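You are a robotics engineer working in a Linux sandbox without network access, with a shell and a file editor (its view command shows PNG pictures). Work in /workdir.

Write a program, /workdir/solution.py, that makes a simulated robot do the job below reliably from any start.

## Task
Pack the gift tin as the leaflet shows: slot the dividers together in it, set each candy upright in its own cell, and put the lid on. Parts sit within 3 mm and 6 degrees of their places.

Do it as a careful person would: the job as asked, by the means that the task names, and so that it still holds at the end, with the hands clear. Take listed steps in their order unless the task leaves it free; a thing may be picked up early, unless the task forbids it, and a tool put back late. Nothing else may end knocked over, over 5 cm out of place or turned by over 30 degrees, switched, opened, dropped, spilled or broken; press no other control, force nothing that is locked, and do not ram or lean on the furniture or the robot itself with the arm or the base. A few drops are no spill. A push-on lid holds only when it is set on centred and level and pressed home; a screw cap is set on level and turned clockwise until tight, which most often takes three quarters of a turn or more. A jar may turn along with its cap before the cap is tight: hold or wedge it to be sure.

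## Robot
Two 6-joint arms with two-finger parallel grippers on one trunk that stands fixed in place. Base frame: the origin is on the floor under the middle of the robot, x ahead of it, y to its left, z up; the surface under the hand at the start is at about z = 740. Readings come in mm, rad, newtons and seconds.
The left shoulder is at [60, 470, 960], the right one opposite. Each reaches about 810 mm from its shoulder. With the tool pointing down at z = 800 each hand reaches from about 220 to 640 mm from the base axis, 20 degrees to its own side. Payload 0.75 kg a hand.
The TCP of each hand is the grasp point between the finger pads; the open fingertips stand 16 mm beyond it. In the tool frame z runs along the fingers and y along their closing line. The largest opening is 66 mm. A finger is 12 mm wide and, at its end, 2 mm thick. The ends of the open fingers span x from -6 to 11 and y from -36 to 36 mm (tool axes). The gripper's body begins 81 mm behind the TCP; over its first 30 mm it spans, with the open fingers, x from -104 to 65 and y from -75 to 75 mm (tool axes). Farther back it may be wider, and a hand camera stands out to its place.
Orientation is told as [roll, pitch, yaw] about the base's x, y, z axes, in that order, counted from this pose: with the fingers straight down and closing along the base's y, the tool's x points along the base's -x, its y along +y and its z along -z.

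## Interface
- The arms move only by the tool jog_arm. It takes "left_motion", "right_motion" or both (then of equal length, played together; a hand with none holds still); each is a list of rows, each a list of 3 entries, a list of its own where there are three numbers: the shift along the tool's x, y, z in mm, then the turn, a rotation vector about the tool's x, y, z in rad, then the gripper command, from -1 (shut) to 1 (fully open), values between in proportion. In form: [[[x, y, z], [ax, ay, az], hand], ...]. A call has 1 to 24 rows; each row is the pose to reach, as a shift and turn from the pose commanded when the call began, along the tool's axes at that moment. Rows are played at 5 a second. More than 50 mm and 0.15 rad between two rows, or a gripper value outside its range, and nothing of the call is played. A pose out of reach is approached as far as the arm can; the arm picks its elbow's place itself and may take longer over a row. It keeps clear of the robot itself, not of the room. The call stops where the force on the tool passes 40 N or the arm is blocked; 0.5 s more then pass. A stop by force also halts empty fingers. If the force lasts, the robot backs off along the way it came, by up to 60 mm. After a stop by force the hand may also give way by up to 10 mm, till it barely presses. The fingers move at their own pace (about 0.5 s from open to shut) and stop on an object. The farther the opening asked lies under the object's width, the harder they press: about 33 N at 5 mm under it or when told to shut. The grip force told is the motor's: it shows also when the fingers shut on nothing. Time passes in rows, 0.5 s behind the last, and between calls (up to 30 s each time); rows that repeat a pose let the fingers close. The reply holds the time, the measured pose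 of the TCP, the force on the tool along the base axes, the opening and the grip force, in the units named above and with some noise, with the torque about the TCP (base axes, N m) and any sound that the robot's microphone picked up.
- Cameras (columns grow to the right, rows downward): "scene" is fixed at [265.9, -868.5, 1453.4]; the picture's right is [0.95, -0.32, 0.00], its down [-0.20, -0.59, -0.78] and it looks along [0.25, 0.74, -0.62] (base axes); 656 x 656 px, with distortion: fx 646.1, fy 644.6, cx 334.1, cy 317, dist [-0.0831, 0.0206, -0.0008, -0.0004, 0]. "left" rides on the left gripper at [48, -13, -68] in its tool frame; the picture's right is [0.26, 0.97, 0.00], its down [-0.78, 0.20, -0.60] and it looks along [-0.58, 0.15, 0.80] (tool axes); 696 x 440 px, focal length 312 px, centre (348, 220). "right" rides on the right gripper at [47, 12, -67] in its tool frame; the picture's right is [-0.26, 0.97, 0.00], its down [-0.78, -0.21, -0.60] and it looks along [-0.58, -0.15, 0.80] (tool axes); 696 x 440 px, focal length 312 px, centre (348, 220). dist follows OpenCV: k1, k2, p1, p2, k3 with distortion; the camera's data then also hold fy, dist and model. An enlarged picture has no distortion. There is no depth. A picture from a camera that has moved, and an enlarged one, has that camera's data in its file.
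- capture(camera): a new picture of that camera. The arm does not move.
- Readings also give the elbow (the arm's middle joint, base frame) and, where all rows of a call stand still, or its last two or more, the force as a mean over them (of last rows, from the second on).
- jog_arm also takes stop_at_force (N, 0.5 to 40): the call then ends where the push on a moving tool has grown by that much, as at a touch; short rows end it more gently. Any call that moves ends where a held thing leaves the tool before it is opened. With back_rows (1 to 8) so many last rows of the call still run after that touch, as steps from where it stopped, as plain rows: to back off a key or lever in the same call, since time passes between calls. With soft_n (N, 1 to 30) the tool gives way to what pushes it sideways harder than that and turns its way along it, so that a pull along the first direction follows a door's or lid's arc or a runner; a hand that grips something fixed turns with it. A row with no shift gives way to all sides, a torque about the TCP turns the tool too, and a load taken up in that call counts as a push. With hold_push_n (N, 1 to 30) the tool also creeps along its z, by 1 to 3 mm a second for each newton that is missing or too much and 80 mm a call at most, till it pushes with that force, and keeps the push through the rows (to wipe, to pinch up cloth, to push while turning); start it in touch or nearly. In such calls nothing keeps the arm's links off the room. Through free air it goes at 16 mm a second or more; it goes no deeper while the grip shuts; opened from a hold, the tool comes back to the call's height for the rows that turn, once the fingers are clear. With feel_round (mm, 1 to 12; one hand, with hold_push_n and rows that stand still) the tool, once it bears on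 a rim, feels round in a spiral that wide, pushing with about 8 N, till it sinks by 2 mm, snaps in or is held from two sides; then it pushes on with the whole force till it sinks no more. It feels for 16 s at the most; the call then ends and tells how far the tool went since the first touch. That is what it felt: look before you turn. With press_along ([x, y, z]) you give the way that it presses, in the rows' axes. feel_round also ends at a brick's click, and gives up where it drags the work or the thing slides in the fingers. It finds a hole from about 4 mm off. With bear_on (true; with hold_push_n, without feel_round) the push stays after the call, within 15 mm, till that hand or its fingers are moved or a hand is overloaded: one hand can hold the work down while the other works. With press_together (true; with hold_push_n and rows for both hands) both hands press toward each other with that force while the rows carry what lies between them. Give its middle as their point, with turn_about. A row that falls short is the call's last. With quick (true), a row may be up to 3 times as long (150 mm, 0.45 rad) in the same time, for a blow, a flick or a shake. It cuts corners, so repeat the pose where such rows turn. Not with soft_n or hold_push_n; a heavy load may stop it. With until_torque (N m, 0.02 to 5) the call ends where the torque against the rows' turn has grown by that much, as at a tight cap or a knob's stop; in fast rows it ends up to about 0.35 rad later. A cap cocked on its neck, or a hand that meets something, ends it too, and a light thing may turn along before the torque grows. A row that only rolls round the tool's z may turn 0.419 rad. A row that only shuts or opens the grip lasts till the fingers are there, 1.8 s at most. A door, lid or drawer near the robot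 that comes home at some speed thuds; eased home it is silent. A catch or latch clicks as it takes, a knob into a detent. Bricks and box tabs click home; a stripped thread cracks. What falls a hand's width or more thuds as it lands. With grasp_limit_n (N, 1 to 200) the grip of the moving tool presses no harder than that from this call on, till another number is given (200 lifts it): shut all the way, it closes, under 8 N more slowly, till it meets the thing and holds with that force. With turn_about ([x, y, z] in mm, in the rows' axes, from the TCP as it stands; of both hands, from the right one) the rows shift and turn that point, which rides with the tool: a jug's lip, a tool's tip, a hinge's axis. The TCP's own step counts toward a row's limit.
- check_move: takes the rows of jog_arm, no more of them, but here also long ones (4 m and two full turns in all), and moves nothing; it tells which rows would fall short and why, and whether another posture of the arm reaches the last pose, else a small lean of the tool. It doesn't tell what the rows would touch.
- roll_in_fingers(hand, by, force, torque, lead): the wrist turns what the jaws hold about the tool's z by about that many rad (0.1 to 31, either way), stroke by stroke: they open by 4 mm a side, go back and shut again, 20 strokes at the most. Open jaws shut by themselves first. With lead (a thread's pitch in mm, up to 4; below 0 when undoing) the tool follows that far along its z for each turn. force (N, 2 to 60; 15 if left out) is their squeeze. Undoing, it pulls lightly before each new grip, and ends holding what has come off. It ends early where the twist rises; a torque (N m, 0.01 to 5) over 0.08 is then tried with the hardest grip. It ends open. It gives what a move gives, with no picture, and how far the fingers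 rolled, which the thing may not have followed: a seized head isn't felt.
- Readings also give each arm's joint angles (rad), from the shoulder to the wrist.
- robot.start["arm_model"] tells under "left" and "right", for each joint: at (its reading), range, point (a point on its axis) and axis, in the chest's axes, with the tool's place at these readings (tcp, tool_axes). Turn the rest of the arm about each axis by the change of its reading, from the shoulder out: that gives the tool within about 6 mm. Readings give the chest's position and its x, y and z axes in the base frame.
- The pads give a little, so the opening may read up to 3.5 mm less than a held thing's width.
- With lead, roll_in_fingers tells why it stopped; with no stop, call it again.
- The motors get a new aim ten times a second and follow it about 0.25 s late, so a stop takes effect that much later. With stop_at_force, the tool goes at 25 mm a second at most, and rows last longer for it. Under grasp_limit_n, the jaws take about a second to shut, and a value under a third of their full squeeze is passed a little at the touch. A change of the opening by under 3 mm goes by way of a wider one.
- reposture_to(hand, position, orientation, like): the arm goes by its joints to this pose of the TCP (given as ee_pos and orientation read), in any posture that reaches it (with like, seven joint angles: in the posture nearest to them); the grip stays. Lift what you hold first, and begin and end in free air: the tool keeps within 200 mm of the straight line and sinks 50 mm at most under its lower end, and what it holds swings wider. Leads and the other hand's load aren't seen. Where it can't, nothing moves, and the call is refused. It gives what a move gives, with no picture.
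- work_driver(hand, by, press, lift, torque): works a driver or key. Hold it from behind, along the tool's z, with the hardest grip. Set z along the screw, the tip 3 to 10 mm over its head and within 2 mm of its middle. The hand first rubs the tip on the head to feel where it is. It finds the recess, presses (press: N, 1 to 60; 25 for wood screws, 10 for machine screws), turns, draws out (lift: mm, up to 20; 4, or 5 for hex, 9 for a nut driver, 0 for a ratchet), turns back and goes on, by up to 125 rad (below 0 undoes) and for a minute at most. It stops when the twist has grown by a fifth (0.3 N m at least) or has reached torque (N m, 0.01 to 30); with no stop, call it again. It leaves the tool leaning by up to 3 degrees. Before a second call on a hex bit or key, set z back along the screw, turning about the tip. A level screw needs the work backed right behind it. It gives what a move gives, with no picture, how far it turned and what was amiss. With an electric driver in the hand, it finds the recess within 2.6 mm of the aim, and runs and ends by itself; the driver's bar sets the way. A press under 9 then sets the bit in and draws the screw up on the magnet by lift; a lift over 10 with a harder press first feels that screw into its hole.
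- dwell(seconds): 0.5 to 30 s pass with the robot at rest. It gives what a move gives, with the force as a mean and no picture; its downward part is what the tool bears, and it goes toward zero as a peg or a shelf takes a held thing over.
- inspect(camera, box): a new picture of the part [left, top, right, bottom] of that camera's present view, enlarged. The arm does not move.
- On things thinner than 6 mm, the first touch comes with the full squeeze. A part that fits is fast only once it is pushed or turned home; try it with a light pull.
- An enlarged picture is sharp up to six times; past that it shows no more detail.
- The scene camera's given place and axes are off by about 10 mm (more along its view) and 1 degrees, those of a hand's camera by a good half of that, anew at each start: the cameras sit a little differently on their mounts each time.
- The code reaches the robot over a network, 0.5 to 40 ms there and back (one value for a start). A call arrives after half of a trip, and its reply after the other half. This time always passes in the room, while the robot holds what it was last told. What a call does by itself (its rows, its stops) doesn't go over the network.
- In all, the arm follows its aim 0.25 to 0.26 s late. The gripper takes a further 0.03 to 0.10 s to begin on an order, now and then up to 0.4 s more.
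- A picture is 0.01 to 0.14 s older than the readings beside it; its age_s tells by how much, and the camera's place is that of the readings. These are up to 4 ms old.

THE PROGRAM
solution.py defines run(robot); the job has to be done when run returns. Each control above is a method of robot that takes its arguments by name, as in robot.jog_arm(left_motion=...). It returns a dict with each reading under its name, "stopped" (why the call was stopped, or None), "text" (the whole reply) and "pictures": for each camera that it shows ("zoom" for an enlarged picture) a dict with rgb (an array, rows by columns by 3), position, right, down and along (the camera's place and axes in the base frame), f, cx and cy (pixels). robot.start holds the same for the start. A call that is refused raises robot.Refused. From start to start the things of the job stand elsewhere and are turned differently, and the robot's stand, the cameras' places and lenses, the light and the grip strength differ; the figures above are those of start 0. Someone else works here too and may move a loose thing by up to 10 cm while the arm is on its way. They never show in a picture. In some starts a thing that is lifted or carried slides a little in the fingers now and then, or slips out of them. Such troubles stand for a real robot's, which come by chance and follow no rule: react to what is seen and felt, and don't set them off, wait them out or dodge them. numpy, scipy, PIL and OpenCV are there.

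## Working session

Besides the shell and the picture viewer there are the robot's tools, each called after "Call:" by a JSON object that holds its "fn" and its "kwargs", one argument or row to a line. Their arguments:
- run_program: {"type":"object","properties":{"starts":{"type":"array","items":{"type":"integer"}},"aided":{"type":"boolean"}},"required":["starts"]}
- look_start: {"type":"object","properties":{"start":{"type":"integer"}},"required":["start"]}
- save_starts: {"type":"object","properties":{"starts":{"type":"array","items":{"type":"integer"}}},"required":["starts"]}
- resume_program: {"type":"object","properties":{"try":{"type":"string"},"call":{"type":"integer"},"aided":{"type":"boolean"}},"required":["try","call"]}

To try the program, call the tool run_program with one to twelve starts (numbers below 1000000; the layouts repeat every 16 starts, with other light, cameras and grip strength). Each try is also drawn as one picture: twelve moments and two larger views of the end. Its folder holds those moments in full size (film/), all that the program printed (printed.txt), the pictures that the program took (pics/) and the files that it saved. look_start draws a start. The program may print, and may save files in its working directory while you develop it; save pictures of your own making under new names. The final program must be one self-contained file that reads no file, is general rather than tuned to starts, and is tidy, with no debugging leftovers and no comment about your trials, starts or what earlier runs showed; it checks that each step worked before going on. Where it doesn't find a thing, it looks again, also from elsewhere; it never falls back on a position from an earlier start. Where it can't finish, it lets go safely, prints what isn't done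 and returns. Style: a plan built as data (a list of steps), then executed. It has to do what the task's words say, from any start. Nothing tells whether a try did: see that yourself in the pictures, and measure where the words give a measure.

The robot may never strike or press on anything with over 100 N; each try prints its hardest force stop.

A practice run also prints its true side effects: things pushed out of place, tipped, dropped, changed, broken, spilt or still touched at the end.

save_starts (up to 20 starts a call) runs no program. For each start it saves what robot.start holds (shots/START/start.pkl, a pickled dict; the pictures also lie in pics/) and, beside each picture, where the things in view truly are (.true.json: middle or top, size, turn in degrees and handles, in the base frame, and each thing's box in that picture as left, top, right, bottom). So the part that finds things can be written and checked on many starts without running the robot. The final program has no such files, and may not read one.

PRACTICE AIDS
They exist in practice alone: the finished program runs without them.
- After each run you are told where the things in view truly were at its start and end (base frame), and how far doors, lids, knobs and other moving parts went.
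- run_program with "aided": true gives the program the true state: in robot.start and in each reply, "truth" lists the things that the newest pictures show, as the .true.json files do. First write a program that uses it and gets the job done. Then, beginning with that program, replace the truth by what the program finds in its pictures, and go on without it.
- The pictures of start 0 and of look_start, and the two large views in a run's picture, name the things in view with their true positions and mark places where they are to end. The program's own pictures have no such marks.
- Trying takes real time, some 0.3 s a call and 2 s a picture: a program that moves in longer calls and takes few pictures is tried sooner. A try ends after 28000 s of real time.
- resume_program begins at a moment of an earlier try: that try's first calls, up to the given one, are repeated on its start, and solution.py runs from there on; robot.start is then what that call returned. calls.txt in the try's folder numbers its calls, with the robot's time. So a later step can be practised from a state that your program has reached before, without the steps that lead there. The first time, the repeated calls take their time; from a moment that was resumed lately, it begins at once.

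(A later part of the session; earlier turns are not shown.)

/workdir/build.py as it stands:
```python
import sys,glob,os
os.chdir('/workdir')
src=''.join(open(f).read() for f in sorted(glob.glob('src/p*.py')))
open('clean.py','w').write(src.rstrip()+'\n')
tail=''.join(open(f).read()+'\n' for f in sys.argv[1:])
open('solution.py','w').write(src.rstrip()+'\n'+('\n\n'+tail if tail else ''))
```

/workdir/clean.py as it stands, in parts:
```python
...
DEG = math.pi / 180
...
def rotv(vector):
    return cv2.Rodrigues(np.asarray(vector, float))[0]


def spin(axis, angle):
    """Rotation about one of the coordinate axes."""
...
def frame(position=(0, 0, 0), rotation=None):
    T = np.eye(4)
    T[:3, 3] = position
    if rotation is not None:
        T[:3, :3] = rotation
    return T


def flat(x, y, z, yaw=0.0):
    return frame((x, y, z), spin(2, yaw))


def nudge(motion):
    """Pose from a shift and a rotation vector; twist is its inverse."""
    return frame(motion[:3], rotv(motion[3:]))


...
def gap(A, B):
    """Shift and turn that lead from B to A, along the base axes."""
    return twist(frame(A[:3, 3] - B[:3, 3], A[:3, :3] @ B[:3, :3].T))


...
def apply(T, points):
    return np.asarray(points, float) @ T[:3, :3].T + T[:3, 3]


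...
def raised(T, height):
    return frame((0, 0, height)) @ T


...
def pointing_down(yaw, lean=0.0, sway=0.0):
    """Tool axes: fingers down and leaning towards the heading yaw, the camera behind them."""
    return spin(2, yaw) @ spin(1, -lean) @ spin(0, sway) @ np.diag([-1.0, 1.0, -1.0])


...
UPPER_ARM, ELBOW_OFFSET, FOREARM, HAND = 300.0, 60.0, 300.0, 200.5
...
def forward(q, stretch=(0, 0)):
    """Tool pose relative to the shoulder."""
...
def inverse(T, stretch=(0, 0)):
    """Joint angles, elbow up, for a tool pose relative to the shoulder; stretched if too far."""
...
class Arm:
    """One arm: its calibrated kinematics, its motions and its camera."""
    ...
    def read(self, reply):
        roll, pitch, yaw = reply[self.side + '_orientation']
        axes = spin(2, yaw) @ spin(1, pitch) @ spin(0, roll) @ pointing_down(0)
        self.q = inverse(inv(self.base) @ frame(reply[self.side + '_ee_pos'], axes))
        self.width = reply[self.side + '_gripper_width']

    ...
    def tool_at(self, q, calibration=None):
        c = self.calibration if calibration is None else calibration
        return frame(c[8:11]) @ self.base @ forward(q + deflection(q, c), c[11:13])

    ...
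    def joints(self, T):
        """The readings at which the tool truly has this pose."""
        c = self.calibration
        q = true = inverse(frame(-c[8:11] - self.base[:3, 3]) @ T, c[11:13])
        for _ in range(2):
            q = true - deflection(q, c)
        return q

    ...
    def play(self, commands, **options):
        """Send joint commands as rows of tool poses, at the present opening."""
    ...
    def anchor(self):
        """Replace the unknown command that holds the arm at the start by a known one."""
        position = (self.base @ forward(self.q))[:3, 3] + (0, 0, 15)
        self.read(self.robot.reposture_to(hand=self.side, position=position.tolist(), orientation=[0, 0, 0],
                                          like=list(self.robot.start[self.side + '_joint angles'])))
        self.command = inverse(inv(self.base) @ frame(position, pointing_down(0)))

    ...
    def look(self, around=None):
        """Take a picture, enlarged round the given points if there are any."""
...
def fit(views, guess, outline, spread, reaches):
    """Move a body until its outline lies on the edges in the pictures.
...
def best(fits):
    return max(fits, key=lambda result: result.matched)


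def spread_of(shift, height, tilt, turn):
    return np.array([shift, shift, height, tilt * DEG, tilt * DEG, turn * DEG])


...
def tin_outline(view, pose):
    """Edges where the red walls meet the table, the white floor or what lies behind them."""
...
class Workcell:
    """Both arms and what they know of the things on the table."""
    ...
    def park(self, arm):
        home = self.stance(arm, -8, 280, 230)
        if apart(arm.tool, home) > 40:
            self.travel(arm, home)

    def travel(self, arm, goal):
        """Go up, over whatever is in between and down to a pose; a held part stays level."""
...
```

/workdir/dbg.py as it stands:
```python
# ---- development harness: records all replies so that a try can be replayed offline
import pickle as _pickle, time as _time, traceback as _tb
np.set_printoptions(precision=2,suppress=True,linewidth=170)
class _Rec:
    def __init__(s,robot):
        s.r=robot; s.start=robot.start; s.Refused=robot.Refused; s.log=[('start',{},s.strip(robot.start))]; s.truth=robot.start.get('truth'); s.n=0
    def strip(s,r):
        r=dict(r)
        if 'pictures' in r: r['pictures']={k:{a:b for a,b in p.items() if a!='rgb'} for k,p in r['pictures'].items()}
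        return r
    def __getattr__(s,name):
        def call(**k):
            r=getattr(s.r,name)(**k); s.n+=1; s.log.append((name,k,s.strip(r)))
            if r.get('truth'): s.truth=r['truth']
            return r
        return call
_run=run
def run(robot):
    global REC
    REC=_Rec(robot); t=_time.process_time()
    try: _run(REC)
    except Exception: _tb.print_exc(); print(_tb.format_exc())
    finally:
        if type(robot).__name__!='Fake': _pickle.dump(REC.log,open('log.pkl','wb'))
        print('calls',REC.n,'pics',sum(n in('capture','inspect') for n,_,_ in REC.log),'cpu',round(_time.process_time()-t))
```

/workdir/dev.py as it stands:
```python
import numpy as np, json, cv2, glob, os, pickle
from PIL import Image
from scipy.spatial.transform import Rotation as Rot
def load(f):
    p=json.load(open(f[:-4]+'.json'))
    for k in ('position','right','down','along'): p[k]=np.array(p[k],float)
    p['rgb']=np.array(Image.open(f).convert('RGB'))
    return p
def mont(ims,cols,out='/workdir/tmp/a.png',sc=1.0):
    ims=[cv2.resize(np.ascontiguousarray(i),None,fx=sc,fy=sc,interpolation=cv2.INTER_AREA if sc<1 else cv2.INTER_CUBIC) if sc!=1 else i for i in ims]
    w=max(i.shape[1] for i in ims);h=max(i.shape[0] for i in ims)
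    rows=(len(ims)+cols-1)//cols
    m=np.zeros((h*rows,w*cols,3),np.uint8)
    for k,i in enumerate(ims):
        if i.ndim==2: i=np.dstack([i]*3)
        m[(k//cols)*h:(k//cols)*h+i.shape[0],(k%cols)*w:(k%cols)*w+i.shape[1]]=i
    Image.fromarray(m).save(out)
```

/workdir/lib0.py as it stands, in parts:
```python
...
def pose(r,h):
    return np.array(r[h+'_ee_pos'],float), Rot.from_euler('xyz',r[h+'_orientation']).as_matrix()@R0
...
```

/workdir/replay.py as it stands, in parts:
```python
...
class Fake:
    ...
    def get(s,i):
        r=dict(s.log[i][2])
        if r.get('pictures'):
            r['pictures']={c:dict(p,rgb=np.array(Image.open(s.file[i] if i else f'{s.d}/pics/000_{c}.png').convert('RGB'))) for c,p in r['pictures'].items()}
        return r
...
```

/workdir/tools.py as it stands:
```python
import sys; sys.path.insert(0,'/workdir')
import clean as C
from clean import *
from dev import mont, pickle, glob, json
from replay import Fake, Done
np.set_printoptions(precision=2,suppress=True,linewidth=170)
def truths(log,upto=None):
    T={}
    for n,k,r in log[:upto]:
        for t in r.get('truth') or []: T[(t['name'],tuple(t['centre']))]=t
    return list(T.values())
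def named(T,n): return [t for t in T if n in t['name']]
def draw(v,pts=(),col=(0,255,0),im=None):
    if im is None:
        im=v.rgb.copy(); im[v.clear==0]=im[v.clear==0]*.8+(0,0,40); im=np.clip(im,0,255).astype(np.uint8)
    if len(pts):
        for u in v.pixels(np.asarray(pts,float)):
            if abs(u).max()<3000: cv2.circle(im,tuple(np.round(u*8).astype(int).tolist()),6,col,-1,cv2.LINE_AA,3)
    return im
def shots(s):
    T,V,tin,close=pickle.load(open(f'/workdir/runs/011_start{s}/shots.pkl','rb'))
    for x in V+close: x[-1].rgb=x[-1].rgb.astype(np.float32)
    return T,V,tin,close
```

```bash
cd /workdir; cat > tmp/ex1d.py <<'E'
import sys; sys.path.insert(0,'/workdir')
from tools import *
np.set_printoptions(precision=2,suppress=True,linewidth=220,formatter={'float':lambda x:'%5.2f'%x})
R=pickle.load(open('runs/014_start2/ex.pkl','rb')); F=Fake('runs/014_start2'); a=Arm(F,'right')
t0=R[0]
Rz=spin(2,t0[3][0]); M=np.kron(np.eye(2),Rz.T); guess=flat(392,-86,740,18*DEG); rows=[]; first=None
for tag,c,q,j,qp,n in R:
    if qp is None: continue
    class One:
        start=F.start
        def capture(s,**k): return F.get(n)
    a.robot=One(); v=a.look()
    if first is None:
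        s=best(fit([v],guess@flat(dx,dy,0),tin_outline,spread_of(15,15,4,4),(24,16,10,6,4,2,1.5)) for dx in(-15,0,15) for dy in (-15,0,15)); first=s.pose; print(s.matched,s.share)
        cv2.imwrite('tmp/a.png',draw(v,apply(s.pose,tin_outline(v,s.pose)[0][0]))[...,::-1])
    s=fit([v],first,tin_outline,spread_of(5,5,2,2),(4,2,1.5,1,1))
    true=first@inv(s.pose)@v.pose@inv(a.mount)
    rows.append([M@gap(T,true)*(1,1,1,1e3,1e3,1e3) for T in(a.tool_at(q),a.tool_at(j),a.tool_at(qp))]+[M@gap(true,a.tool_at(R[0][4]))*(1,1,1,1e3,1e3,1e3)])
rows=np.array(rows)
for k,nm in enumerate(('pose','jnt','pic')): print(nm,'-true std',rows[:,k].std(0))
print('pose-jnt',(rows[:,0]-rows[:,1]).std(0)); print('pic-jnt',(rows[:,2]-rows[:,1]).std(0)); print('pic-pose',(rows[:,2]-rows[:,0]).std(0))
for r in rows[::2]: print(r[3],'|',r[2],'|',r[1]-rows[:,1].mean(0))
E
python tmp/ex1d.py
```

```text
155 0.9337349397590361
pose -true std [ 0.18  0.58  0.10  1.22  0.86  0.77]
jnt -true std [ 0.26  0.45  0.43  1.32  1.17  0.47]
pic -true std [ 0.17  0.59  0.13  1.15  0.46  0.79]
pose-jnt [ 0.19  0.25  0.45  0.70  1.42  0.53]
pic-jnt [ 0.21  0.27  0.45  0.64  1.15  0.40]
pic-pose [ 0.13  0.16  0.13  0.46  0.65  0.53]
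[-0.03  0.09 -0.03 -0.48 -0.04  0.21] | [ 0.03 -0.09  0.03  0.48  0.04 -0.21] | [ 0.47  0.54  0.58  2.21 -1.57  0.06]
[ 0.14  0.03  0.17 -0.20 -0.29 -0.22] | [-0.03  0.03 -0.05  0.19 -0.13  0.24] | [-0.10  0.61  0.37  1.94  0.68  0.49]
[ 0.33 -0.23 -0.51 -1.34 -1.31  0.25] | [-0.03  0.17 -0.11  0.09  0.08 -0.40] | [ 0.05  0.46  0.46  1.09 -0.29  0.22]
[ 0.29 -0.45 -1.60 -3.75 -0.71  0.13] | [-0.14 -0.43 -0.11  0.58 -0.03 -0.19] | [-0.00  0.29  0.66  1.50 -0.89  0.54]
[-0.32  0.33 -1.96  0.13  2.13  0.20] | [ 0.08 -0.36  0.05  0.56  0.05 -0.63] | [ 0.09  0.31 -0.09  1.60  0.27  0.06]
[-0.43  0.26 -2.64  0.75  2.28  0.34] | [-0.02 -0.34  0.03 -0.53 -0.08 -0.48] | [ 0.14  0.38 -0.00  0.99  0.12 -0.09]
[-0.48  0.33 -2.83  0.05  2.81  0.06] | [-0.14 -0.39  0.10  0.13 -0.19 -0.25] | [-0.28  0.31 -0.41  1.68  1.58  0.19]
[-1.90 -0.00 -1.08  0.35  9.49  0.20] | [-0.02 -0.35 -0.15 -1.18  0.02 -0.41] | [-0.11  0.24 -0.65 -0.60  1.91  0.27]
[-2.44  0.16 -1.92 -0.44 10.29  0.10] | [ 0.31 -0.33  0.02 -0.15  0.66 -0.13] | [ 0.61  0.08 -0.11  0.20  0.11  0.37]
[-2.79  0.21 -2.44 -0.42 12.69  0.16] | [ 0.23 -0.48  0.06 -0.22  0.02 -0.22] | [ 0.49  0.02 -0.18  0.18 -0.29  0.31]
[-2.85  0.16 -2.35  0.05 13.17  0.33] | [ 0.14 -0.40 -0.05 -0.69 -0.26 -0.38] | [ 0.68  0.08  0.82 -0.29 -2.78  0.14]
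[-0.60 -0.05 -0.67 -0.41  4.11 -0.01] | [ 0.05 -0.10 -0.09 -0.39 -0.45 -0.07] | [ 0.18  0.28  0.62  0.16 -1.71  0.47]
[-0.57 -0.14 -0.53  0.10  3.79 -0.27] | [ 0.08 -0.10 -0.12 -0.93 -0.26  0.20] | [ 0.15  0.38  0.48 -0.35 -1.39  0.73]
[-0.57  0.02 -1.82 -0.65  4.07 -0.16] | [-0.05 -0.22  0.06  0.19 -0.57 -0.07] | [ 0.14  0.21 -0.23  0.40 -0.67  0.63]
[-2.22  0.32 -6.64  0.17  9.42  0.82] | [-0.31 -0.52 -0.08 -1.17 -0.09 -1.28] | [ 0.03 -0.09 -0.17 -0.42 -0.03 -0.35]
[-2.57  0.44 -6.71 -0.46 11.56  0.61] | [-0.31 -0.68 -0.00 -0.55 -0.31 -1.14] | [-0.01 -0.20 -0.09  0.21 -0.16 -0.14]
[-4.06  0.25 -6.90 -1.46 16.18  0.80] | [ 0.21 -0.99 -0.15 -0.90  0.81 -1.32] | [ 0.00 -0.41 -0.47 -0.76  2.22 -0.10]
[-4.52  0.34 -7.72 -1.41 19.36  0.84] | [ 0.09 -0.87 -0.26 -1.06  0.41 -1.13] | [-0.02 -0.51 -0.24 -0.82  1.04 -0.12]
[-3.57  0.16 -5.40 -1.31 16.25  0.54] | [-0.30 -0.60 -0.40 -1.24 -0.30 -1.01] | [ 0.22 -0.32  0.61 -0.92 -1.85  0.16]
[-3.02  0.01 -3.49 -1.21 14.04  0.60] | [ 0.07 -0.61 -0.31 -1.09 -0.36 -0.49] | [-0.02 -0.17 -0.32 -1.01  1.35  0.09]
[-1.26 -0.05 -2.91 -2.54  6.18  0.14] | [ 0.15 -0.51  0.08  0.32 -0.50 -0.51] | [ 0.22  0.28  0.77  2.29 -1.78  0.32]
[ 0.09 -0.32 -2.52 -2.00 -0.75  0.07] | [ 0.09 -0.34  0.08  0.37 -0.05 -0.60] | [ 0.02  0.56 -0.13  1.74  1.15  0.39]
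[ 0.10 -0.42 -2.96 -0.98  0.45 -0.04] | [-0.05 -0.29 -0.01 -0.60 -0.60 -0.58] | [-0.06  0.66 -0.28  0.73 -0.05  0.50]
[-1.34  0.57 -9.25  0.75  9.66  0.15] | [-0.43 -0.98 -0.12 -0.37  0.21 -1.19] | [-0.31  0.07  0.28  1.00  0.73  0.08]
[-3.06  1.09 -17.38  1.86 29.20  0.59] | [-0.06 -1.34  0.00 -1.10  0.51 -1.68] | [-0.19 -0.45 -0.56 -0.10  1.20 -0.36]
[-3.28  0.72 -23.61 -0.03 41.84  1.28] | [-0.19 -1.82 -0.15 -2.30 -0.36 -2.04] | [-0.19 -0.89  0.04 -2.18 -0.44 -0.50]
[-3.66  0.90 -27.77  0.49 50.74  1.79] | [-0.36 -1.87 -0.23 -3.08 -1.13 -2.51] | [-0.40 -1.06  0.42 -2.70 -1.35 -0.98]
[-3.23  0.73 -26.95  0.83 48.40  1.42] | [-0.17 -1.74 -0.38 -3.48 -0.42 -2.39] | [-0.47 -0.90 -0.63 -3.04  1.00 -0.61]
[-3.64  1.27 -26.21  3.46 50.51  1.02] | [-0.12 -1.98 -0.26 -3.22 -0.33 -2.21] | [-0.20 -0.64  0.35 -1.70 -1.12 -0.73]
[-3.40  0.71 -26.93  1.84 49.80  1.86] | [-0.28 -1.61 -0.02 -3.95 -1.66 -2.34] | [-0.36 -0.48  0.16 -2.08 -1.41 -1.32]
[-2.22  0.21 -17.43 -0.31 28.17  0.75] | [-0.20 -1.27 -0.01 -2.09 -0.55 -1.62] | [ 0.11  0.02  0.39  0.07 -1.77 -0.28]
```

View /workdir/tmp/a.png

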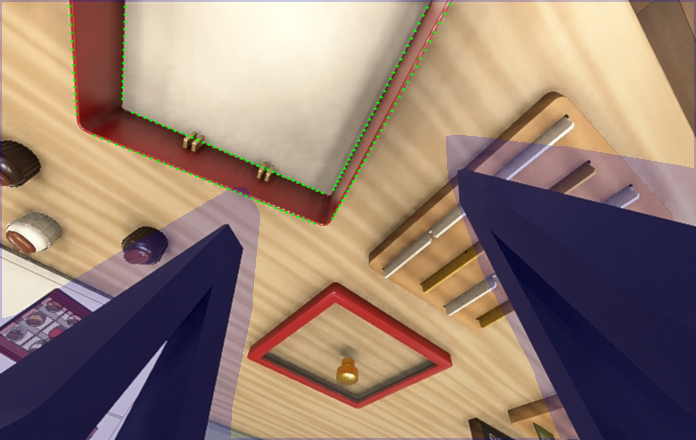

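```bash
cd /workdir; cat > tmp/ex2.py <<'E'
def FOLLOW(*a): pass
def SETTLE(*a): pass
def run(robot):
    P=Workcell(robot); a=P.right; R=[]; rng=np.random.default_rng(1)
    for x in P.arms: x.anchor(); x.bias[1]=-0.025
    P.park(P.left)
    pre=np.array([1,0,0,1,0,1])*0.02
    for pi,T0 in enumerate((frame((380,-20,860),pointing_down(0.9)),frame((330,-80,860),pointing_down(2.5,20*DEG)))):
        P.travel(a,raised(T0,20))
        for v in range(5):
            for k in range(8):
                T=T0@nudge(rng.uniform(-1,1,6)*(2,2,2,.008,.008,.008)); q=lambda h:a.joints(raised(T,h))
                if v==0: path=[q(28)+pre,q(28)+pre,q(28),q(21),q(14),q(7),q(0)]; more=[q(-6)]
                if v==1: path=[q(28)+pre,q(28)+pre,q(28)]+[q(h) for h in range(24,-1,-3)]; more=[q(-3),q(-6)]
                if v==2: path=[q(28)+pre]*2+[q(28*s)+pre*s for s in(.75,.5,.25,0)]; more=[q(-6)]
                if v==3: path=[q(28)+pre,q(28)+pre,q(28),q(14),q(0)]; more=[q(-6)]
                if v==4: path=[q(28)+pre,q(28)+pre,q(28)]+[q(h) for h in (20,12,6,3,2,1,0)]; more=[q(-h) for h in range(1,7)]
                a.play(path+[path[-1]]); e=gap(a.tool,T)
                a.play(more+[more[-1]]); R.append((pi,v,a.q[0],e,gap(a.tool,raised(T,-6))))
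    _pickle.dump(R,open('ex.pkl','wb'))
E
python build.py tmp/ex2.py dbg.py
cat > tmp/ex2b.py <<'E'
import sys; sys.path.insert(0,'/workdir')
from tools import *
np.set_printoptions(precision=2,suppress=True,linewidth=220,formatter={'float':lambda x:'%5.2f'%x})
for d in sys.argv[1:]:
  R=pickle.load(open(d+'/ex.pkl','rb'))
  for key in sorted({r[:2] for r in R}):
    S=[r for r in R if r[:2]==key][1:]; M=np.kron(np.eye(2),spin(2,S[0][2]).T)
    e=np.array([M@r[3] for r in S])*(1,1,1,57,57,57); f=np.array([M@r[4] for r in S])*(1,1,1,57,57,57)
    print(key,'mean',e.mean(0),'std',e.std(0),'| more',(f-e).mean(0)[:3],(f-e).std(0)[:3])
E
```

```text
(no output)
```

Call:
{"fn": "run_program", "kwargs": {
  "starts": [2]
}}

```text
start 2: the program ran to its end; ended at 296 s after 166 calls; force stops 0; side effects: none; picture: runs/015_start2/film.png
truly, at the start (base frame, mm): gift tin middle [392.0, -86.0, 761.0], turned 18.0 degrees; short divider middle [373.0, 211.0, 756.0], turned 5.0 degrees; long divider middle [377.0, 171.0, 756.0], turned 5.0 degrees; short divider middle [381.0, 131.0, 756.0], turned 5.0 degrees; long divider middle [384.0, 91.0, 756.0], turned 5.0 degrees; pecan praline middle [454.0, -222.0, 755.0], turned 0.0 degrees; divinity candy middle [615.0, -273.0, 755.0], turned -50.0 degrees; pecan chocolate middle [608.0, -72.0, 755.0], turned 155.0 degrees; pecan praline middle [395.0, -377.0, 759.0], turned 92.0 degrees; foil truffle middle [681.0, -291.0, 755.0], turned 152.0 degrees; pecan praline middle [596.0, -434.0, 755.0], turned -165.0 degrees; pecan chocolate middle [602.0, -185.0, 755.0], turned 75.0 degrees; divinity candy middle [666.0, -153.0, 755.0], turned -120.0 degrees; pecan praline middle [420.0, -458.0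, 759.0], turned 146.0 degrees; window lid middle [610.0, 182.0, 759.0], turned -89.0 degrees; candy tray middle [385.0, -367.0, 744.0], turned -85.0 degrees
truly, at the end (base frame, mm): gift tin middle [392.0, -86.0, 761.0], turned 18.0 degrees; short divider middle [373.0, 211.0, 756.0], turned 5.0 degrees; long divider middle [377.0, 171.0, 756.0], turned 5.0 degrees; short divider middle [381.0, 131.0, 756.0], turned 5.0 degrees; long divider middle [384.0, 91.0, 756.0], turned 5.0 degrees; pecan praline middle [454.0, -222.0, 755.0], turned 0.0 degrees; divinity candy middle [615.0, -273.0, 755.0], turned -50.0 degrees; pecan chocolate middle [608.0, -72.0, 755.0], turned 155.0 degrees; pecan praline middle [395.0, -377.0, 759.0], turned 92.0 degrees; foil truffle middle [681.0, -291.0, 755.0], turned 152.0 degrees; pecan praline middle [596.0, -434.0, 755.0], turned -165.0 degrees; pecan chocolate middle [602.0, -185.0, 755.0], turned 75.0 degrees; divinity candy middle [666.0, -153.0, 755.0], turned -120.0 degrees; pecan praline middle [420.0, -458.0, 759.0], turned 146.0 degrees; window lid middle [610.0, 182.0, 759.0], turned -89.0 degrees; sign post middle [433.0, 552.0, 788.0], turned -90.0 degrees
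calls 166 pics 0 cpu 1
```

```bash
cd /workdir; python tmp/ex2b.py runs/015*
```

```text
(0, 0) mean [-2.37  1.82 -8.35  0.09  1.06 -0.08] std [ 0.49  0.61  2.83  0.08  0.37  0.07] | more [ 0.43 -0.20  2.23] [ 0.32  0.17  0.96]
(0, 1) mean [-2.82  1.22 -11.18  0.18  1.38 -0.12] std [ 1.06  0.39  3.32  0.09  0.37  0.11] | more [ 0.66 -0.11  3.30] [ 0.62  0.17  1.25]
(0, 2) mean [-2.97  2.35 -10.80  0.22  1.39 -0.09] std [ 0.91  0.63  3.27  0.13  0.34  0.15] | more [ 0.44 -0.33  3.04] [ 0.58  0.35  0.79]
(0, 3) mean [-2.48  1.30 -10.11  0.06  1.22 -0.14] std [ 1.35  0.74  4.23  0.15  0.48  0.11] | more [ 0.17 -0.16  2.21] [ 0.83  0.19  1.59]
(0, 4) mean [-3.10  1.50 -9.92  0.07  1.26  0.01] std [ 0.88  0.53  3.07  0.07  0.40  0.10] | more [ 0.78 -0.28  3.41] [ 0.62  0.16  1.67]
(1, 0) mean [-1.08 -0.22 -2.46 -0.28  0.61  0.16] std [ 0.32  0.51  0.59  0.07  0.06  0.15] | more [-0.12  0.03  0.19] [ 0.33  0.17  0.83]
(1, 1) mean [-1.09  0.00 -2.42 -0.22  0.54  0.12] std [ 0.60  0.60  0.32  0.06  0.09  0.11] | more [-0.23 -0.06 -0.14] [ 0.33  0.19  0.55]
(1, 2) mean [-1.11  1.19 -1.76  0.06  0.52  0.10] std [ 0.35  0.55  0.56  0.10  0.13  0.11] | more [ 0.35 -0.53  0.14] [ 0.14  0.17  0.55]
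(1, 3) mean [-1.17  0.30 -1.72 -0.17  0.55  0.08] std [ 0.45  0.67  0.69  0.06  0.06  0.15] | more [ 0.17 -0.12 -0.03] [ 0.44  0.20  0.55]
(1, 4) mean [-1.04  0.12 -1.69 -0.19  0.62  0.15] std [ 0.49  0.37  0.32  0.14  0.14  0.10] | more [-0.03 -0.11 -0.29] [ 0.51  0.17  0.57]
```

```bash
cd /workdir; cat > tmp/ex2c.py <<'E'
import sys; sys.path.insert(0,'/workdir')
from tools import *
np.set_printoptions(precision=2,suppress=True,linewidth=220,formatter={'float':lambda x:'%6.1f'%x})
d='runs/015_start2'; R=pickle.load(open(d+'/ex.pkl','rb')); F=Fake(d); a=Arm(F,'right'); a.command=None
cmd=None
for i,(n,k,r) in enumerate(F.log):
    if n=='reposture_to' and k['hand']=='right': cmd=frame(np.array(k['position'])-a.base[:3,3],pointing_down(0))
    if n=='jog_arm' and 'right_motion' in k:
        row=k['right_motion'][-1]; cmd=cmd@nudge(np.r_[row[0],row[1]]); a.read(r); j=np.delete(r['right_joint angles'],2)
        if i<40 or 84<i<104: print(i,len(k['right_motion']),'c-j',(inverse(cmd)-j)*1e3,'cart',(np.kron(np.eye(2),spin(2,j[0]).T)@gap(forward(a.q),cmd))*(1,1,1,1e3,1e3,1e3),np.round(j,2).tolist() if i in(10,90) else '',r['text'].split('\n')[0][:80] if not r['text'].startswith('clock') else '')
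E
python tmp/ex2c.py
```

```text
5 19 c-j [  -3.3  -22.6   -3.7    0.0   -2.1   -3.3] cart [  -3.2    1.8  -12.8    0.2   28.0    1.0]  
6 8 c-j [  -1.4  -14.7   12.2   -4.5  -10.5   -2.1] cart [  -0.9    1.4   -3.9    5.0   12.7   -2.3]  
7 2 c-j [  -1.4  -15.7   11.4   -4.5  -11.7   -2.0] cart [  -1.1    1.5   -4.2    5.1   14.7   -2.3]  
8 8 c-j [   0.3  -20.6   -3.2   -2.1    1.1   -0.8] cart [  -3.0    0.8  -10.7    3.6   21.8   -2.4]  
9 2 c-j [   0.3  -14.6   -5.2   -2.0    4.0   -0.9] cart [  -2.4    0.5   -8.0    3.2   14.8   -2.4]  
10 8 c-j [  -3.5  -20.9    2.9    0.4   -5.3   -5.1] cart [  -2.7    1.7   -9.7    0.6   22.9   -2.5] [0.96, 0.83, 0.97, 0.0, 1.36, 0.06] 
11 2 c-j [  -1.5  -14.9    3.1    0.4   -4.5   -5.1] cart [  -2.0    1.5   -6.2    0.1   14.9   -2.5]  
12 8 c-j [  -1.4  -12.3   -2.1   -3.4    0.6   -2.5] cart [  -1.9    1.8   -6.3    2.2   12.1   -2.3]  
13 2 c-j [  -1.4   -8.3   -4.1   -3.4    2.5   -2.5] cart [  -1.5    1.7   -4.2    1.9    7.1   -2.3]  
14 8 c-j [  -2.7  -26.2    2.5   -1.7   -3.3   -3.0] cart [  -3.0    2.7  -12.4    1.1   26.4   -0.5]  
15 2 c-j [  -2.7  -20.0   -0.7   -1.6   -0.4   -3.0] cart [  -3.0    2.3  -10.4    1.8   21.3   -0.5]  
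16 8 c-j [  -4.6  -11.4    3.9    0.6   -5.8   -6.0] cart [  -1.7    2.6   -4.0    0.2   12.2   -1.3]  
17 2 c-j [  -3.6  -10.4    3.9    0.6   -6.9   -5.9] cart [  -1.7    2.2   -3.6    0.2   12.2   -1.3]  
18 8 c-j [  -2.9   -8.0   -7.2   -1.7    4.7   -3.7] cart [  -2.0    1.6   -5.7    0.6    9.7   -2.4]  
19 2 c-j [  -2.9   -7.1   -2.0   -1.7    0.5   -3.8] cart [  -1.1    1.6   -4.0    2.5    7.6   -2.4]  
20 8 c-j [  -2.0  -23.6    8.8   -3.1   -9.5    1.1] cart [  -2.3    1.6   -9.6    3.6   24.7    1.0]  
21 2 c-j [  -2.0  -17.4    8.7   -3.1  -10.5    1.1] cart [  -2.0    1.6   -6.4    3.2   18.7    1.0]  
22 13 c-j [  -3.4  -19.9    1.9   -3.0   -4.0   -0.5] cart [  -3.1    2.0  -10.1    2.0   21.9   -0.2]  
23 3 c-j [  -1.4  -13.9    3.9   -3.0   -5.1   -0.4] cart [  -1.9    1.8   -6.4    1.6   15.9   -0.2]  
24 13 c-j [  -1.5  -16.6    9.6   -0.6   -8.1    0.2] cart [  -1.1    0.6   -5.0    1.5   12.9    0.6]  
25 3 c-j [  -1.5  -13.6    7.7   -0.6   -9.2    0.2] cart [  -1.3    0.5   -4.1    1.5   12.9    0.6]  
26 13 c-j [  -0.8  -22.7    3.7   -5.3   -1.8   -1.6] cart [  -2.1    1.2  -10.4    4.5   20.4   -3.5]  
27 3 c-j [  -0.8  -16.8    3.9   -5.3   -4.0   -1.6] cart [  -1.9    1.3   -7.3    4.4   17.4   -3.5]  
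28 13 c-j [   0.3  -27.3   -4.8   -4.9   -1.4    1.8] cart [  -4.4    1.4  -14.7    3.2   31.5    0.7]  
29 3 c-j [   0.3  -21.2    1.2   -4.9   -2.5    1.9] cart [  -2.6    1.0   -9.6    3.6   21.4    0.7]  
30 13 c-j [   0.4  -31.9    1.5   -4.1   -2.7    0.4] cart [  -3.6    1.3  -15.7    5.2   32.0   -1.4]  
31 3 c-j [   0.4  -25.7    3.5   -4.0   -1.8    0.3] cart [  -2.7    1.1  -12.0    3.8   25.0   -1.3]  
32 13 c-j [  -1.0  -19.4   -1.1   -4.6    0.2   -3.5] cart [  -2.7    1.5  -10.0    4.0   19.5   -4.7]  
33 3 c-j [  -1.0  -13.2   -2.1   -4.6    2.1   -3.6] cart [  -2.1    1.2   -7.4    3.6   12.5   -5.7]  
34 13 c-j [  -1.3  -25.3    0.3   -3.6   -3.6   -5.4] cart [  -3.6    1.8  -12.6    3.0   27.9   -3.9]  
35 3 c-j [  -1.3  -19.1    4.1   -3.6   -4.7   -5.5] cart [  -2.6    1.9   -8.2    4.6   19.8   -4.0]  
36 13 c-j [  -1.4  -24.1    7.0   -1.1   -7.5   -2.4] cart [  -2.3    0.8   -9.9    0.3   24.8   -2.2]  
37 3 c-j [  -1.4  -18.0    7.0   -1.1   -8.6   -2.5] cart [  -1.9    0.6   -6.6   -0.0   17.8   -2.2]  
38 7 c-j [  -5.3   -6.7   -7.0    1.5    4.9   -4.7] cart [  -2.1    2.2   -4.6   -0.8    9.6   -2.1]  
39 2 c-j [  -3.3   -6.8   -4.7    1.5    1.7   -4.6] cart [  -1.9    1.7   -4.0   -0.9    8.6   -2.1]  
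85 7 c-j [  -1.1  -19.7    1.9   -2.3   -6.4   -1.6] cart [  -3.0    1.3   -9.4    1.6   22.9    0.4]  
86 24 c-j [  -0.9  -31.0    0.8    0.8    0.7   -0.7] cart [  -2.7    0.4  -13.8   -0.2   29.9    1.2]  
87 8 c-j [  -4.6   -4.6   -3.6    2.9    1.1   -2.8] cart [  -1.6    0.7   -2.2   -2.7    7.2    1.7]  
88 2 c-j [  -2.6   -2.4   -5.7    4.4    5.0   -1.9] cart [  -2.0    0.7   -2.2   -2.6    6.3    1.4]  
89 8 c-j [  -1.7   -6.9    3.7    7.3   -5.8   -2.3] cart [  -1.4   -0.5   -1.9   -4.6   11.0    6.2]  
90 2 c-j [  -1.7   -6.6    0.5    5.7   -3.9    0.6] cart [  -1.7   -0.3   -2.3   -4.4    9.1    5.5] [0.83, 0.57, 1.48, 0.37, 1.16, -1.85] 
91 8 c-j [  -2.5   -9.5    1.5    8.1    1.7   -6.7] cart [  -0.7   -0.7   -3.7   -6.8    9.3   -2.4]  
92 2 c-j [  -2.5   -7.2    0.4    8.5    0.6   -5.9] cart [  -1.2   -0.5   -2.3   -6.6    7.4   -1.1]  
93 8 c-j [  -0.2   -8.9    4.1    6.4   -5.6   -1.1] cart [  -1.1   -0.7   -2.4   -4.3   11.7    4.3]  
94 2 c-j [  -0.2   -6.6    2.0    5.9   -4.7   -1.3] cart [  -1.4   -0.7   -2.0   -2.1   10.1    1.6]  
95 8 c-j [  -3.0  -10.5    3.0    7.3   -2.5   -3.5] cart [  -0.8    0.3   -2.9   -4.0    9.4    1.7]  
96 2 c-j [  -3.0   -8.3    5.9    7.7   -4.6   -4.6] cart [  -1.0    0.1   -1.6   -5.9    8.2    3.4]  
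97 8 c-j [  -3.2   -9.7    6.9    6.4   -8.4   -2.7] cart [  -0.9    0.7   -2.2   -3.7   12.3    5.5]  
98 2 c-j [  -3.2  -11.4    5.8    6.9   -6.5   -1.9] cart [  -1.0    0.5   -2.5   -3.6   11.4    5.1]  
99 8 c-j [  -2.4   -8.8    6.2    8.9   -5.2   -4.9] cart [  -1.0   -0.3   -2.2   -6.9   10.7    2.2]  
100 2 c-j [  -2.4  -10.5    5.1    8.2   -3.3   -7.0] cart [  -1.2   -0.3   -3.2   -5.0   11.9    0.6]  
101 8 c-j [  -1.9   -5.8    2.1    6.5   -5.2   -4.9] cart [  -1.7   -0.4   -2.0   -3.5   10.5    1.9]  
102 2 c-j [  -1.9   -8.5    4.0    6.9   -5.4   -5.0] cart [  -1.1   -0.3   -2.1   -3.7   12.4    0.6]  
103 13 c-j [  -0.8  -10.3    6.4    5.2   -5.6   -6.0] cart [  -0.8   -0.3   -2.5   -2.2   11.7   -0.6]  
```

```bash
cd /workdir; cat > tmp/ex3.py <<'E'
def FOLLOW(*a): pass
def SETTLE(*a): pass
def run(robot):
    P=Workcell(robot); a=P.right; R=[]
    for x in P.arms: x.anchor(); x.bias[1]=-0.025
    P.park(P.left)
    P.travel(a,frame((560,-470,880),pointing_down(0)))
    T0=forward(a.command)
    for ax in (0,1,2,4,5):
        for s in list(range(1,36))+list(range(34,-1,-1)):
            d=np.zeros(6); d[ax]=s*(0.4 if ax<3 else 0.0015)
            a.play([inverse(frame(T0[:3,3]+d[:3],rotv(d[3:])@T0[:3,:3]))])
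            R.append((ax,d[ax],a.command.copy(),a.q.copy(),np.delete(robot.log[-1][2]['right_joint angles'],2)))
    _pickle.dump(R,open('ex.pkl','wb'))
E
python build.py tmp/ex3.py dbg.py
cat > tmp/ex3b.py <<'E'
import sys; sys.path.insert(0,'/workdir')
from tools import *
R=pickle.load(open(sys.argv[1]+'/ex.pkl','rb'))
W,H=300,250; im=np.full((H*4,W*5,3),255,np.uint8)
cols=[(255,0,0),(0,150,0),(0,0,255),(200,150,0),(200,0,200),(0,180,180)]
for ci,ax in enumerate((0,1,2,4,5)):
    S=[r for r in R if r[0]==ax]; c0=S[0][2]; q0=S[0][3]; j0=S[0][4]
    def line(row,y,col,scale,t=1):
        p=np.column_stack([ci*W+10+np.arange(len(y))*4,row*H+H/2-np.array(y)*scale]).astype(np.int32); cv2.polylines(im,[p],False,col,t,cv2.LINE_AA)
    for j in range(6):
        row=0 if j in(1,2,4) else 1
        line(row,[(r[2][j]-c0[j])*1e3 for r in S],cols[j],2); line(row,[(r[4][j]-j0[j])*1e3 for r in S],cols[j],2,2)
    for k in range(6):
        f=(8 if k<3 else 2000); row=2+k//3
        line(row,[gap(forward(r[2]),forward(c0))[k] for r in S],cols[k%3],f); line(row,[gap(forward(r[3]),forward(q0))[k] for r in S],cols[k%3],f,2)
    cv2.line(im,(ci*W,0),(ci*W,H*4),(0,0,0))
cv2.imwrite('tmp/a.png',im[...,::-1])
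E
```

```text
(no output)
```

Call:
{"fn": "run_program", "kwargs": {
  "starts": [2]
}}

```text
start 2: the program ran to its end; ended at 261 s after 355 calls; force stops 0; side effects: none; picture: runs/016_start2/film.png
truly, at the start (base frame, mm): gift tin middle [392.0, -86.0, 761.0], turned 18.0 degrees; short divider middle [373.0, 211.0, 756.0], turned 5.0 degrees; long divider middle [377.0, 171.0, 756.0], turned 5.0 degrees; short divider middle [381.0, 131.0, 756.0], turned 5.0 degrees; long divider middle [384.0, 91.0, 756.0], turned 5.0 degrees; pecan praline middle [454.0, -222.0, 755.0], turned 0.0 degrees; divinity candy middle [615.0, -273.0, 755.0], turned -50.0 degrees; pecan chocolate middle [608.0, -72.0, 755.0], turned 155.0 degrees; pecan praline middle [395.0, -377.0, 759.0], turned 92.0 degrees; foil truffle middle [681.0, -291.0, 755.0], turned 152.0 degrees; pecan praline middle [596.0, -434.0, 755.0], turned -165.0 degrees; pecan chocolate middle [602.0, -185.0, 755.0], turned 75.0 degrees; divinity candy middle [666.0, -153.0, 755.0], turned -120.0 degrees; pecan praline middle [420.0, -458.0, 759.0], turned 146.0 degrees; window lid middle [610.0, 182.0, 759.0], turned -89.0 degrees; candy tray middle [385.0, -367.0, 744.0], turned -85.0 degrees
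truly, at the end (base frame, mm): gift tin middle [392.0, -86.0, 761.0], turned 18.0 degrees; short divider middle [373.0, 211.0, 756.0], turned 5.0 degrees; long divider middle [377.0, 171.0, 756.0], turned 5.0 degrees; short divider middle [381.0, 131.0, 756.0], turned 5.0 degrees; long divider middle [384.0, 91.0, 756.0], turned 5.0 degrees; pecan praline middle [454.0, -222.0, 755.0], turned 0.0 degrees; divinity candy middle [615.0, -273.0, 755.0], turned -50.0 degrees; pecan chocolate middle [608.0, -72.0, 755.0], turned 155.0 degrees; pecan praline middle [395.0, -377.0, 759.0], turned 92.0 degrees; foil truffle middle [681.0, -291.0, 755.0], turned 152.0 degrees; pecan praline middle [596.0, -434.0, 755.0], turned -165.0 degrees; pecan chocolate middle [602.0, -185.0, 755.0], turned 75.0 degrees; pecan praline middle [420.0, -458.0, 759.0], turned 146.0 degrees; window lid middle [610.0, 182.0, 759.0], turned -89.0 degrees; sign post middle [433.0, 552.0, 788.0], turned -90.0 degrees; blue flavor card middle [431.0, 488.0, 766.0], turned -90.0 degrees
calls 355 pics 0 cpu 1
```

```bash
cd /workdir; python tmp/ex3b.py runs/016*
```

```text
(no output)
```

View /workdir/tmp/a.png

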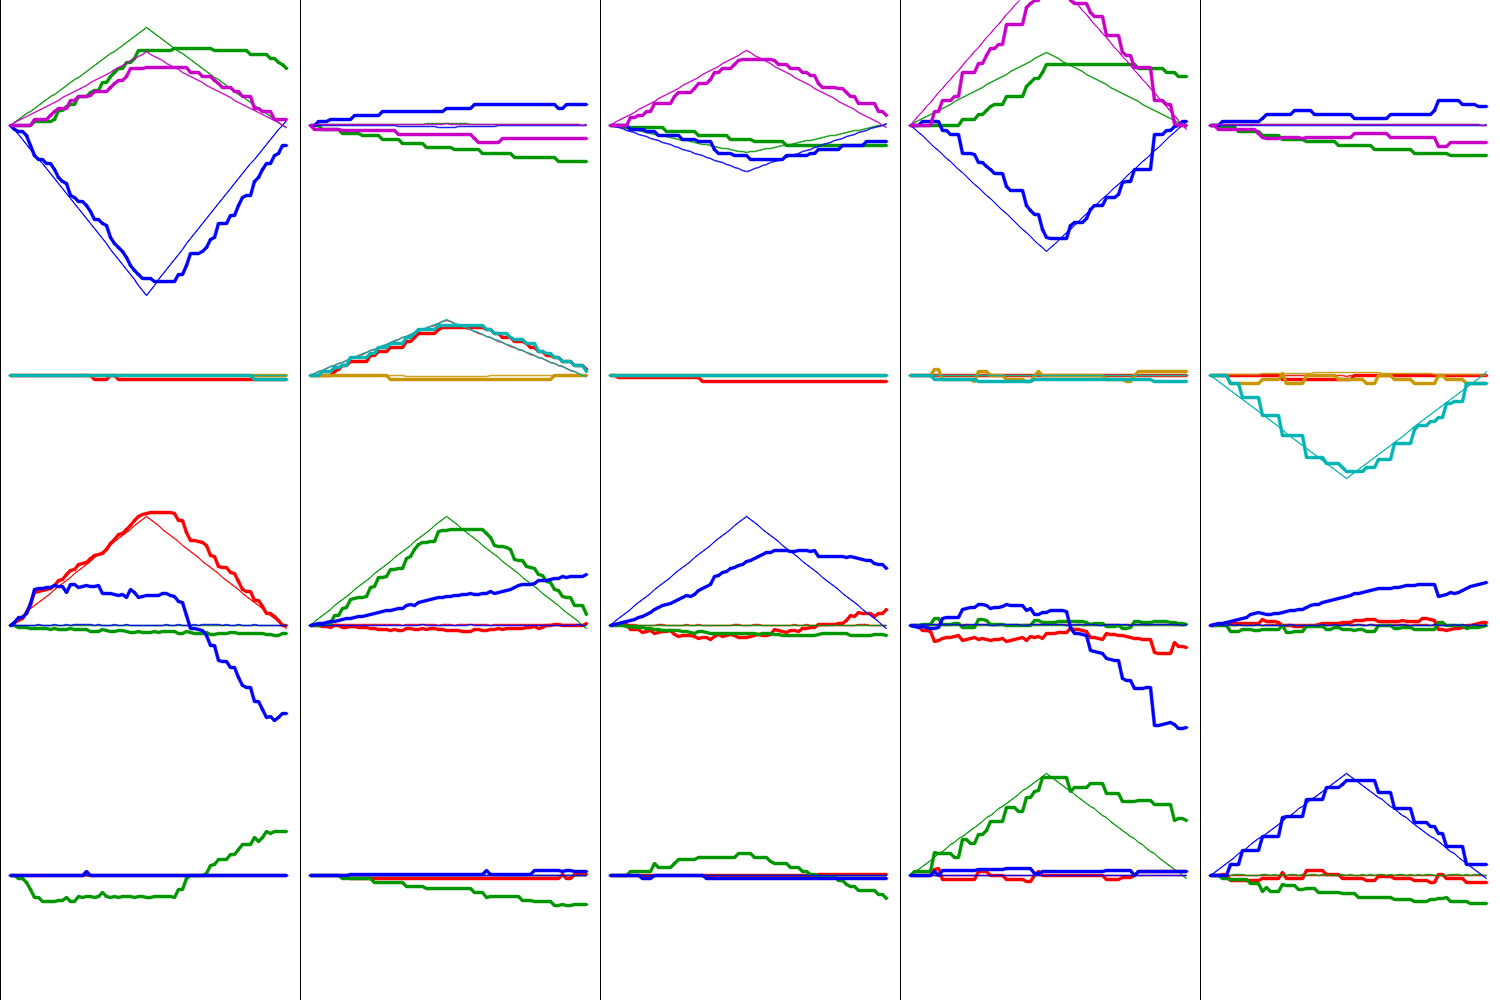

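```bash
cd /workdir; cat > tmp/ex3c.py <<'E'
import sys; sys.path.insert(0,'/workdir')
from tools import *
np.set_printoptions(precision=1,suppress=True,linewidth=220,formatter={'float':lambda x:'%5.1f'%x})
R=pickle.load(open('runs/016_start2/ex.pkl','rb'))
for ax in(5,4,1):
    S=[r for r in R if r[0]==ax]; print('axis',ax); last=S[0]
    for r in S[1:]:
        if abs(r[4]-last[4]).max()>0.0025: print('%.1f'%(r[1]*(1e3 if ax>2 else 1)),'dj',(r[4]-last[4])*1e3,'c-j',(r[2]-r[4])*1e3)
        last=r
E
python tmp/ex3c.py
```

```text
axis 5
9.0 dj [  0.0   0.0   0.0  -4.0   0.0  -4.0] c-j [ -0.1 -45.1   0.7   2.2  -4.0  -2.2]
13.5 dj [  0.0   0.0   0.0   0.0   0.0  -7.0] c-j [ -0.1 -43.1   0.7   2.4  -4.0   0.3]
21.0 dj [  0.0  -2.0   1.0   2.0  -2.0  -9.0] c-j [ -0.2 -41.1  -0.3   0.6   0.0   1.6]
28.5 dj [ -2.0  -2.0   0.0   3.0   1.0 -10.0] c-j [  1.7 -39.1  -2.3  -2.2   0.1   4.0]
30.0 dj [  0.0   0.0   0.0  -5.0   0.0   0.0] c-j [  1.7 -39.1  -2.3   2.8   0.1   2.5]
37.5 dj [  0.0  -1.0   0.0   4.0   1.0 -11.0] c-j [  1.6 -38.1  -4.3  -1.0   0.1   5.8]
45.0 dj [  0.0   0.0   0.0   0.0   0.0  -3.0] c-j [  1.5 -38.1  -2.4  -0.8   0.1   1.2]
40.5 dj [  0.0   0.0   0.0   4.0   0.0   4.0] c-j [ -0.4 -34.1  -0.4  -0.9  -1.9   3.8]
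34.5 dj [  0.0   0.0   0.0  -2.0   0.0   8.0] c-j [ -0.3 -34.1  -2.3   0.9   0.1   1.9]
27.0 dj [  0.0  -2.0   0.0  -2.0   0.0   7.0] c-j [ -0.3 -32.1  -2.3   2.7   0.1   2.5]
18.0 dj [  0.0   0.0   5.0   4.0  -5.0   2.0] c-j [ -0.2 -32.1  -9.3  -1.5   5.0   5.7]
15.0 dj [  0.0   0.0   0.0  -2.0   0.0   7.0] c-j [ -0.2 -32.1  -9.3   0.4   5.0   1.7]
7.5 dj [  0.0   0.0   0.0  -2.0   0.0   9.0] c-j [ -0.1 -31.1  -7.3   2.2   3.0  -0.6]
axis 4
10.5 dj [  0.0   0.0   0.0   3.0   7.0  -2.0] c-j [  0.0 -14.8 -10.2  -3.0   3.1   2.0]
13.5 dj [  0.0   0.0  -5.0  -5.0   5.0   0.0] c-j [  0.0 -12.7  -8.8   2.0   2.6   2.0]
21.0 dj [  0.0   3.0  -9.0   0.0  12.0   0.0] c-j [  0.0 -10.4  -7.1   2.0   0.1   2.0]
27.0 dj [  0.0   2.0  -4.0   5.0   5.0  -1.0] c-j [  0.0  -8.2  -9.5  -2.0   4.3   3.0]
30.0 dj [  0.0   2.0  -2.0   0.0   4.0   0.0] c-j [  0.0  -8.0 -11.3  -2.0   4.9   3.0]
31.5 dj [  0.0   2.0  -1.0  -2.0   3.0   0.0] c-j [  0.0  -9.0 -12.1   0.0   4.2   3.0]
37.5 dj [  0.0   4.0  -7.0  -2.0  10.0   0.0] c-j [  0.0  -9.6 -10.6   2.0   1.4   3.0]
45.0 dj [  0.0   5.0  -7.0  -1.0   9.0   0.0] c-j [  0.0  -9.2 -11.1   3.0   3.9   3.0]
46.5 dj [  0.0   2.0  -3.0   0.0   2.0   0.0] c-j [  0.0 -10.1  -9.9   3.0   4.2   3.0]
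48.0 dj [  0.0   2.0  -2.0   3.0   1.0   1.0] c-j [  0.0 -11.0  -9.8   0.0   5.5   2.0]
51.0 dj [  0.0   3.0  -7.0  -2.0  11.0   0.0] c-j [  0.0 -11.8  -6.6   0.0  -0.9   2.0]
52.5 dj [  0.0   4.0  -4.0   0.0   2.0   0.0] c-j [  0.0 -14.7  -4.5   0.0  -0.6   2.0]
43.5 dj [  0.0   0.0   7.0   0.0 -13.0   0.0] c-j [  0.0 -21.3   0.8   0.0  -1.4   2.0]
36.0 dj [  0.0   0.0   5.0   0.0  -5.0   0.0] c-j [  0.0 -26.7   2.2   0.0  -6.9   2.0]
30.0 dj [  0.0   0.0   4.0  -2.0  -9.0   0.0] c-j [  0.0 -31.0   3.7   2.0  -5.1   2.0]
24.0 dj [  0.0   0.0   6.0   0.0  -9.0   0.0] c-j [  0.0 -35.3   4.2   2.0  -5.3   2.0]
19.5 dj [  0.0   0.0   6.0   3.0  -6.0   0.0] c-j [  0.0 -38.5   2.8   0.0  -5.2   2.0]
12.0 dj [  0.0   0.0  17.0   0.0 -17.0  -1.0] c-j [  0.0 -41.8  -5.0  -2.0   0.4   3.0]
4.5 dj [  0.0   0.0   2.0   0.0  -9.0   0.0] c-j [  0.0 -45.0   0.2  -2.0  -0.1   3.0]
axis 1
4.4 dj [  2.0   0.0   0.0   0.0   0.0   4.0] c-j [  1.9 -46.1   4.6  -0.2  -5.9   1.9]
6.4 dj [  3.0   0.0   0.0   0.0   0.0   2.0] c-j [  2.9 -45.0   2.4  -0.3  -5.9   4.0]
7.2 dj [  2.0   0.0   0.0   0.0   0.0   3.0] c-j [  2.5 -44.9   2.4  -0.4  -5.8   2.6]
10.0 dj [  3.0   0.0   0.0   0.0   0.0   3.0] c-j [  3.1 -40.8   0.1   1.5  -3.7   3.3]
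4.8 dj [ -2.0   0.0   0.0   0.0   0.0  -4.0] c-j [ -2.3 -34.0  -2.5   1.7  -1.9  -0.3]
0.0 dj [ -2.0   0.0   0.0   0.0   0.0  -3.0] c-j [ -3.0 -32.1  -2.3   0.0  -2.0   0.0]
```

```bash
cd /workdir; cat > tmp/st5.py <<'E'
import sys; sys.path.insert(0,'/workdir')
from tools import *
F=sum((pickle.load(open(d+'/st.pkl','rb'))[0] for d in glob.glob('runs/013*')),[])
def load(q):
    T=forward(q); R=spin(2,q[0]); wrist=R.T@(T[:3,3]-T[:3,2]*HAND); el=spin(1,q[1])@(60,0,300); hand=R.T@(T[:3,3]-T[:3,2]*110)
    return el[0],wrist[0],hand[0],hand[1]
for j in range(6):
  for sg in(1,-1):
    D=[((c[j]-q[j])*1e3,*load(q),s=='left') for s,b,g,c,se,q,bi in F if se[j]==sg and (q[j]-b[j])*sg>.004]
    D=np.array(D); print(j,sg,len(D),'mean %.1f std %.1f'%(D[:,0].mean(),D[:,0].std()),end=' ')
    if j==1: A=np.c_[np.ones(len(D)),D[:,2]/100]
    elif j==2: A=np.c_[np.ones(len(D)),(D[:,3]-D[:,1])/100]
    elif j==4: A=np.c_[np.ones(len(D)),(D[:,3]-D[:,2])/100]
    elif j==3: A=np.c_[np.ones(len(D)),D[:,4]/100]
    else: A=np.ones((len(D),1))
    x=np.linalg.lstsq(A,D[:,0],rcond=None)[0]; print('fit',x,'res %.1f'%(D[:,0]-A@x).std(),'range',A[:,-1].min().round(1),A[:,-1].max().round(1))
E
python tmp/st5.py
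```

```text
0 1 18 mean 1.5 std 1.0 fit [1.49] res 1.0 range 1.0 1.0
0 -1 24 mean -2.5 std 1.2 fit [-2.55] res 1.2 range 1.0 1.0
1 1 112 mean -6.8 std 3.2 fit [-1.59 -0.98] res 3.2 range 4.7 5.7
1 -1 38 mean -45.2 std 7.0 fit [-9.77 -7.1 ] res 4.1 range 2.8 5.7
2 1 117 mean -1.9 std 5.3 fit [-4.3  0.8] res 5.3 range 2.7 3.2
2 -1 72 mean -9.0 std 6.6 fit [-27.53   6.24] res 6.5 range 2.7 3.2
3 1 27 mean 1.4 std 2.9 fit [ 0.79 15.12] res 2.0 range -0.3 0.2
3 -1 22 mean -1.3 std 3.6 fit [-0.25 16.31] res 2.9 range -0.3 0.1
4 1 68 mean 0.9 std 3.8 fit [  1.26 -10.37] res 3.5 range -0.1 0.3
4 -1 118 mean -2.0 std 4.3 fit [ -1.47 -11.27] res 4.0 range -0.1 0.3
5 1 40 mean 2.1 std 2.3 fit [2.09] res 2.3 range 1.0 1.0
5 -1 50 mean -2.0 std 2.9 fit [-2.03] res 2.9 range 1.0 1.0
```

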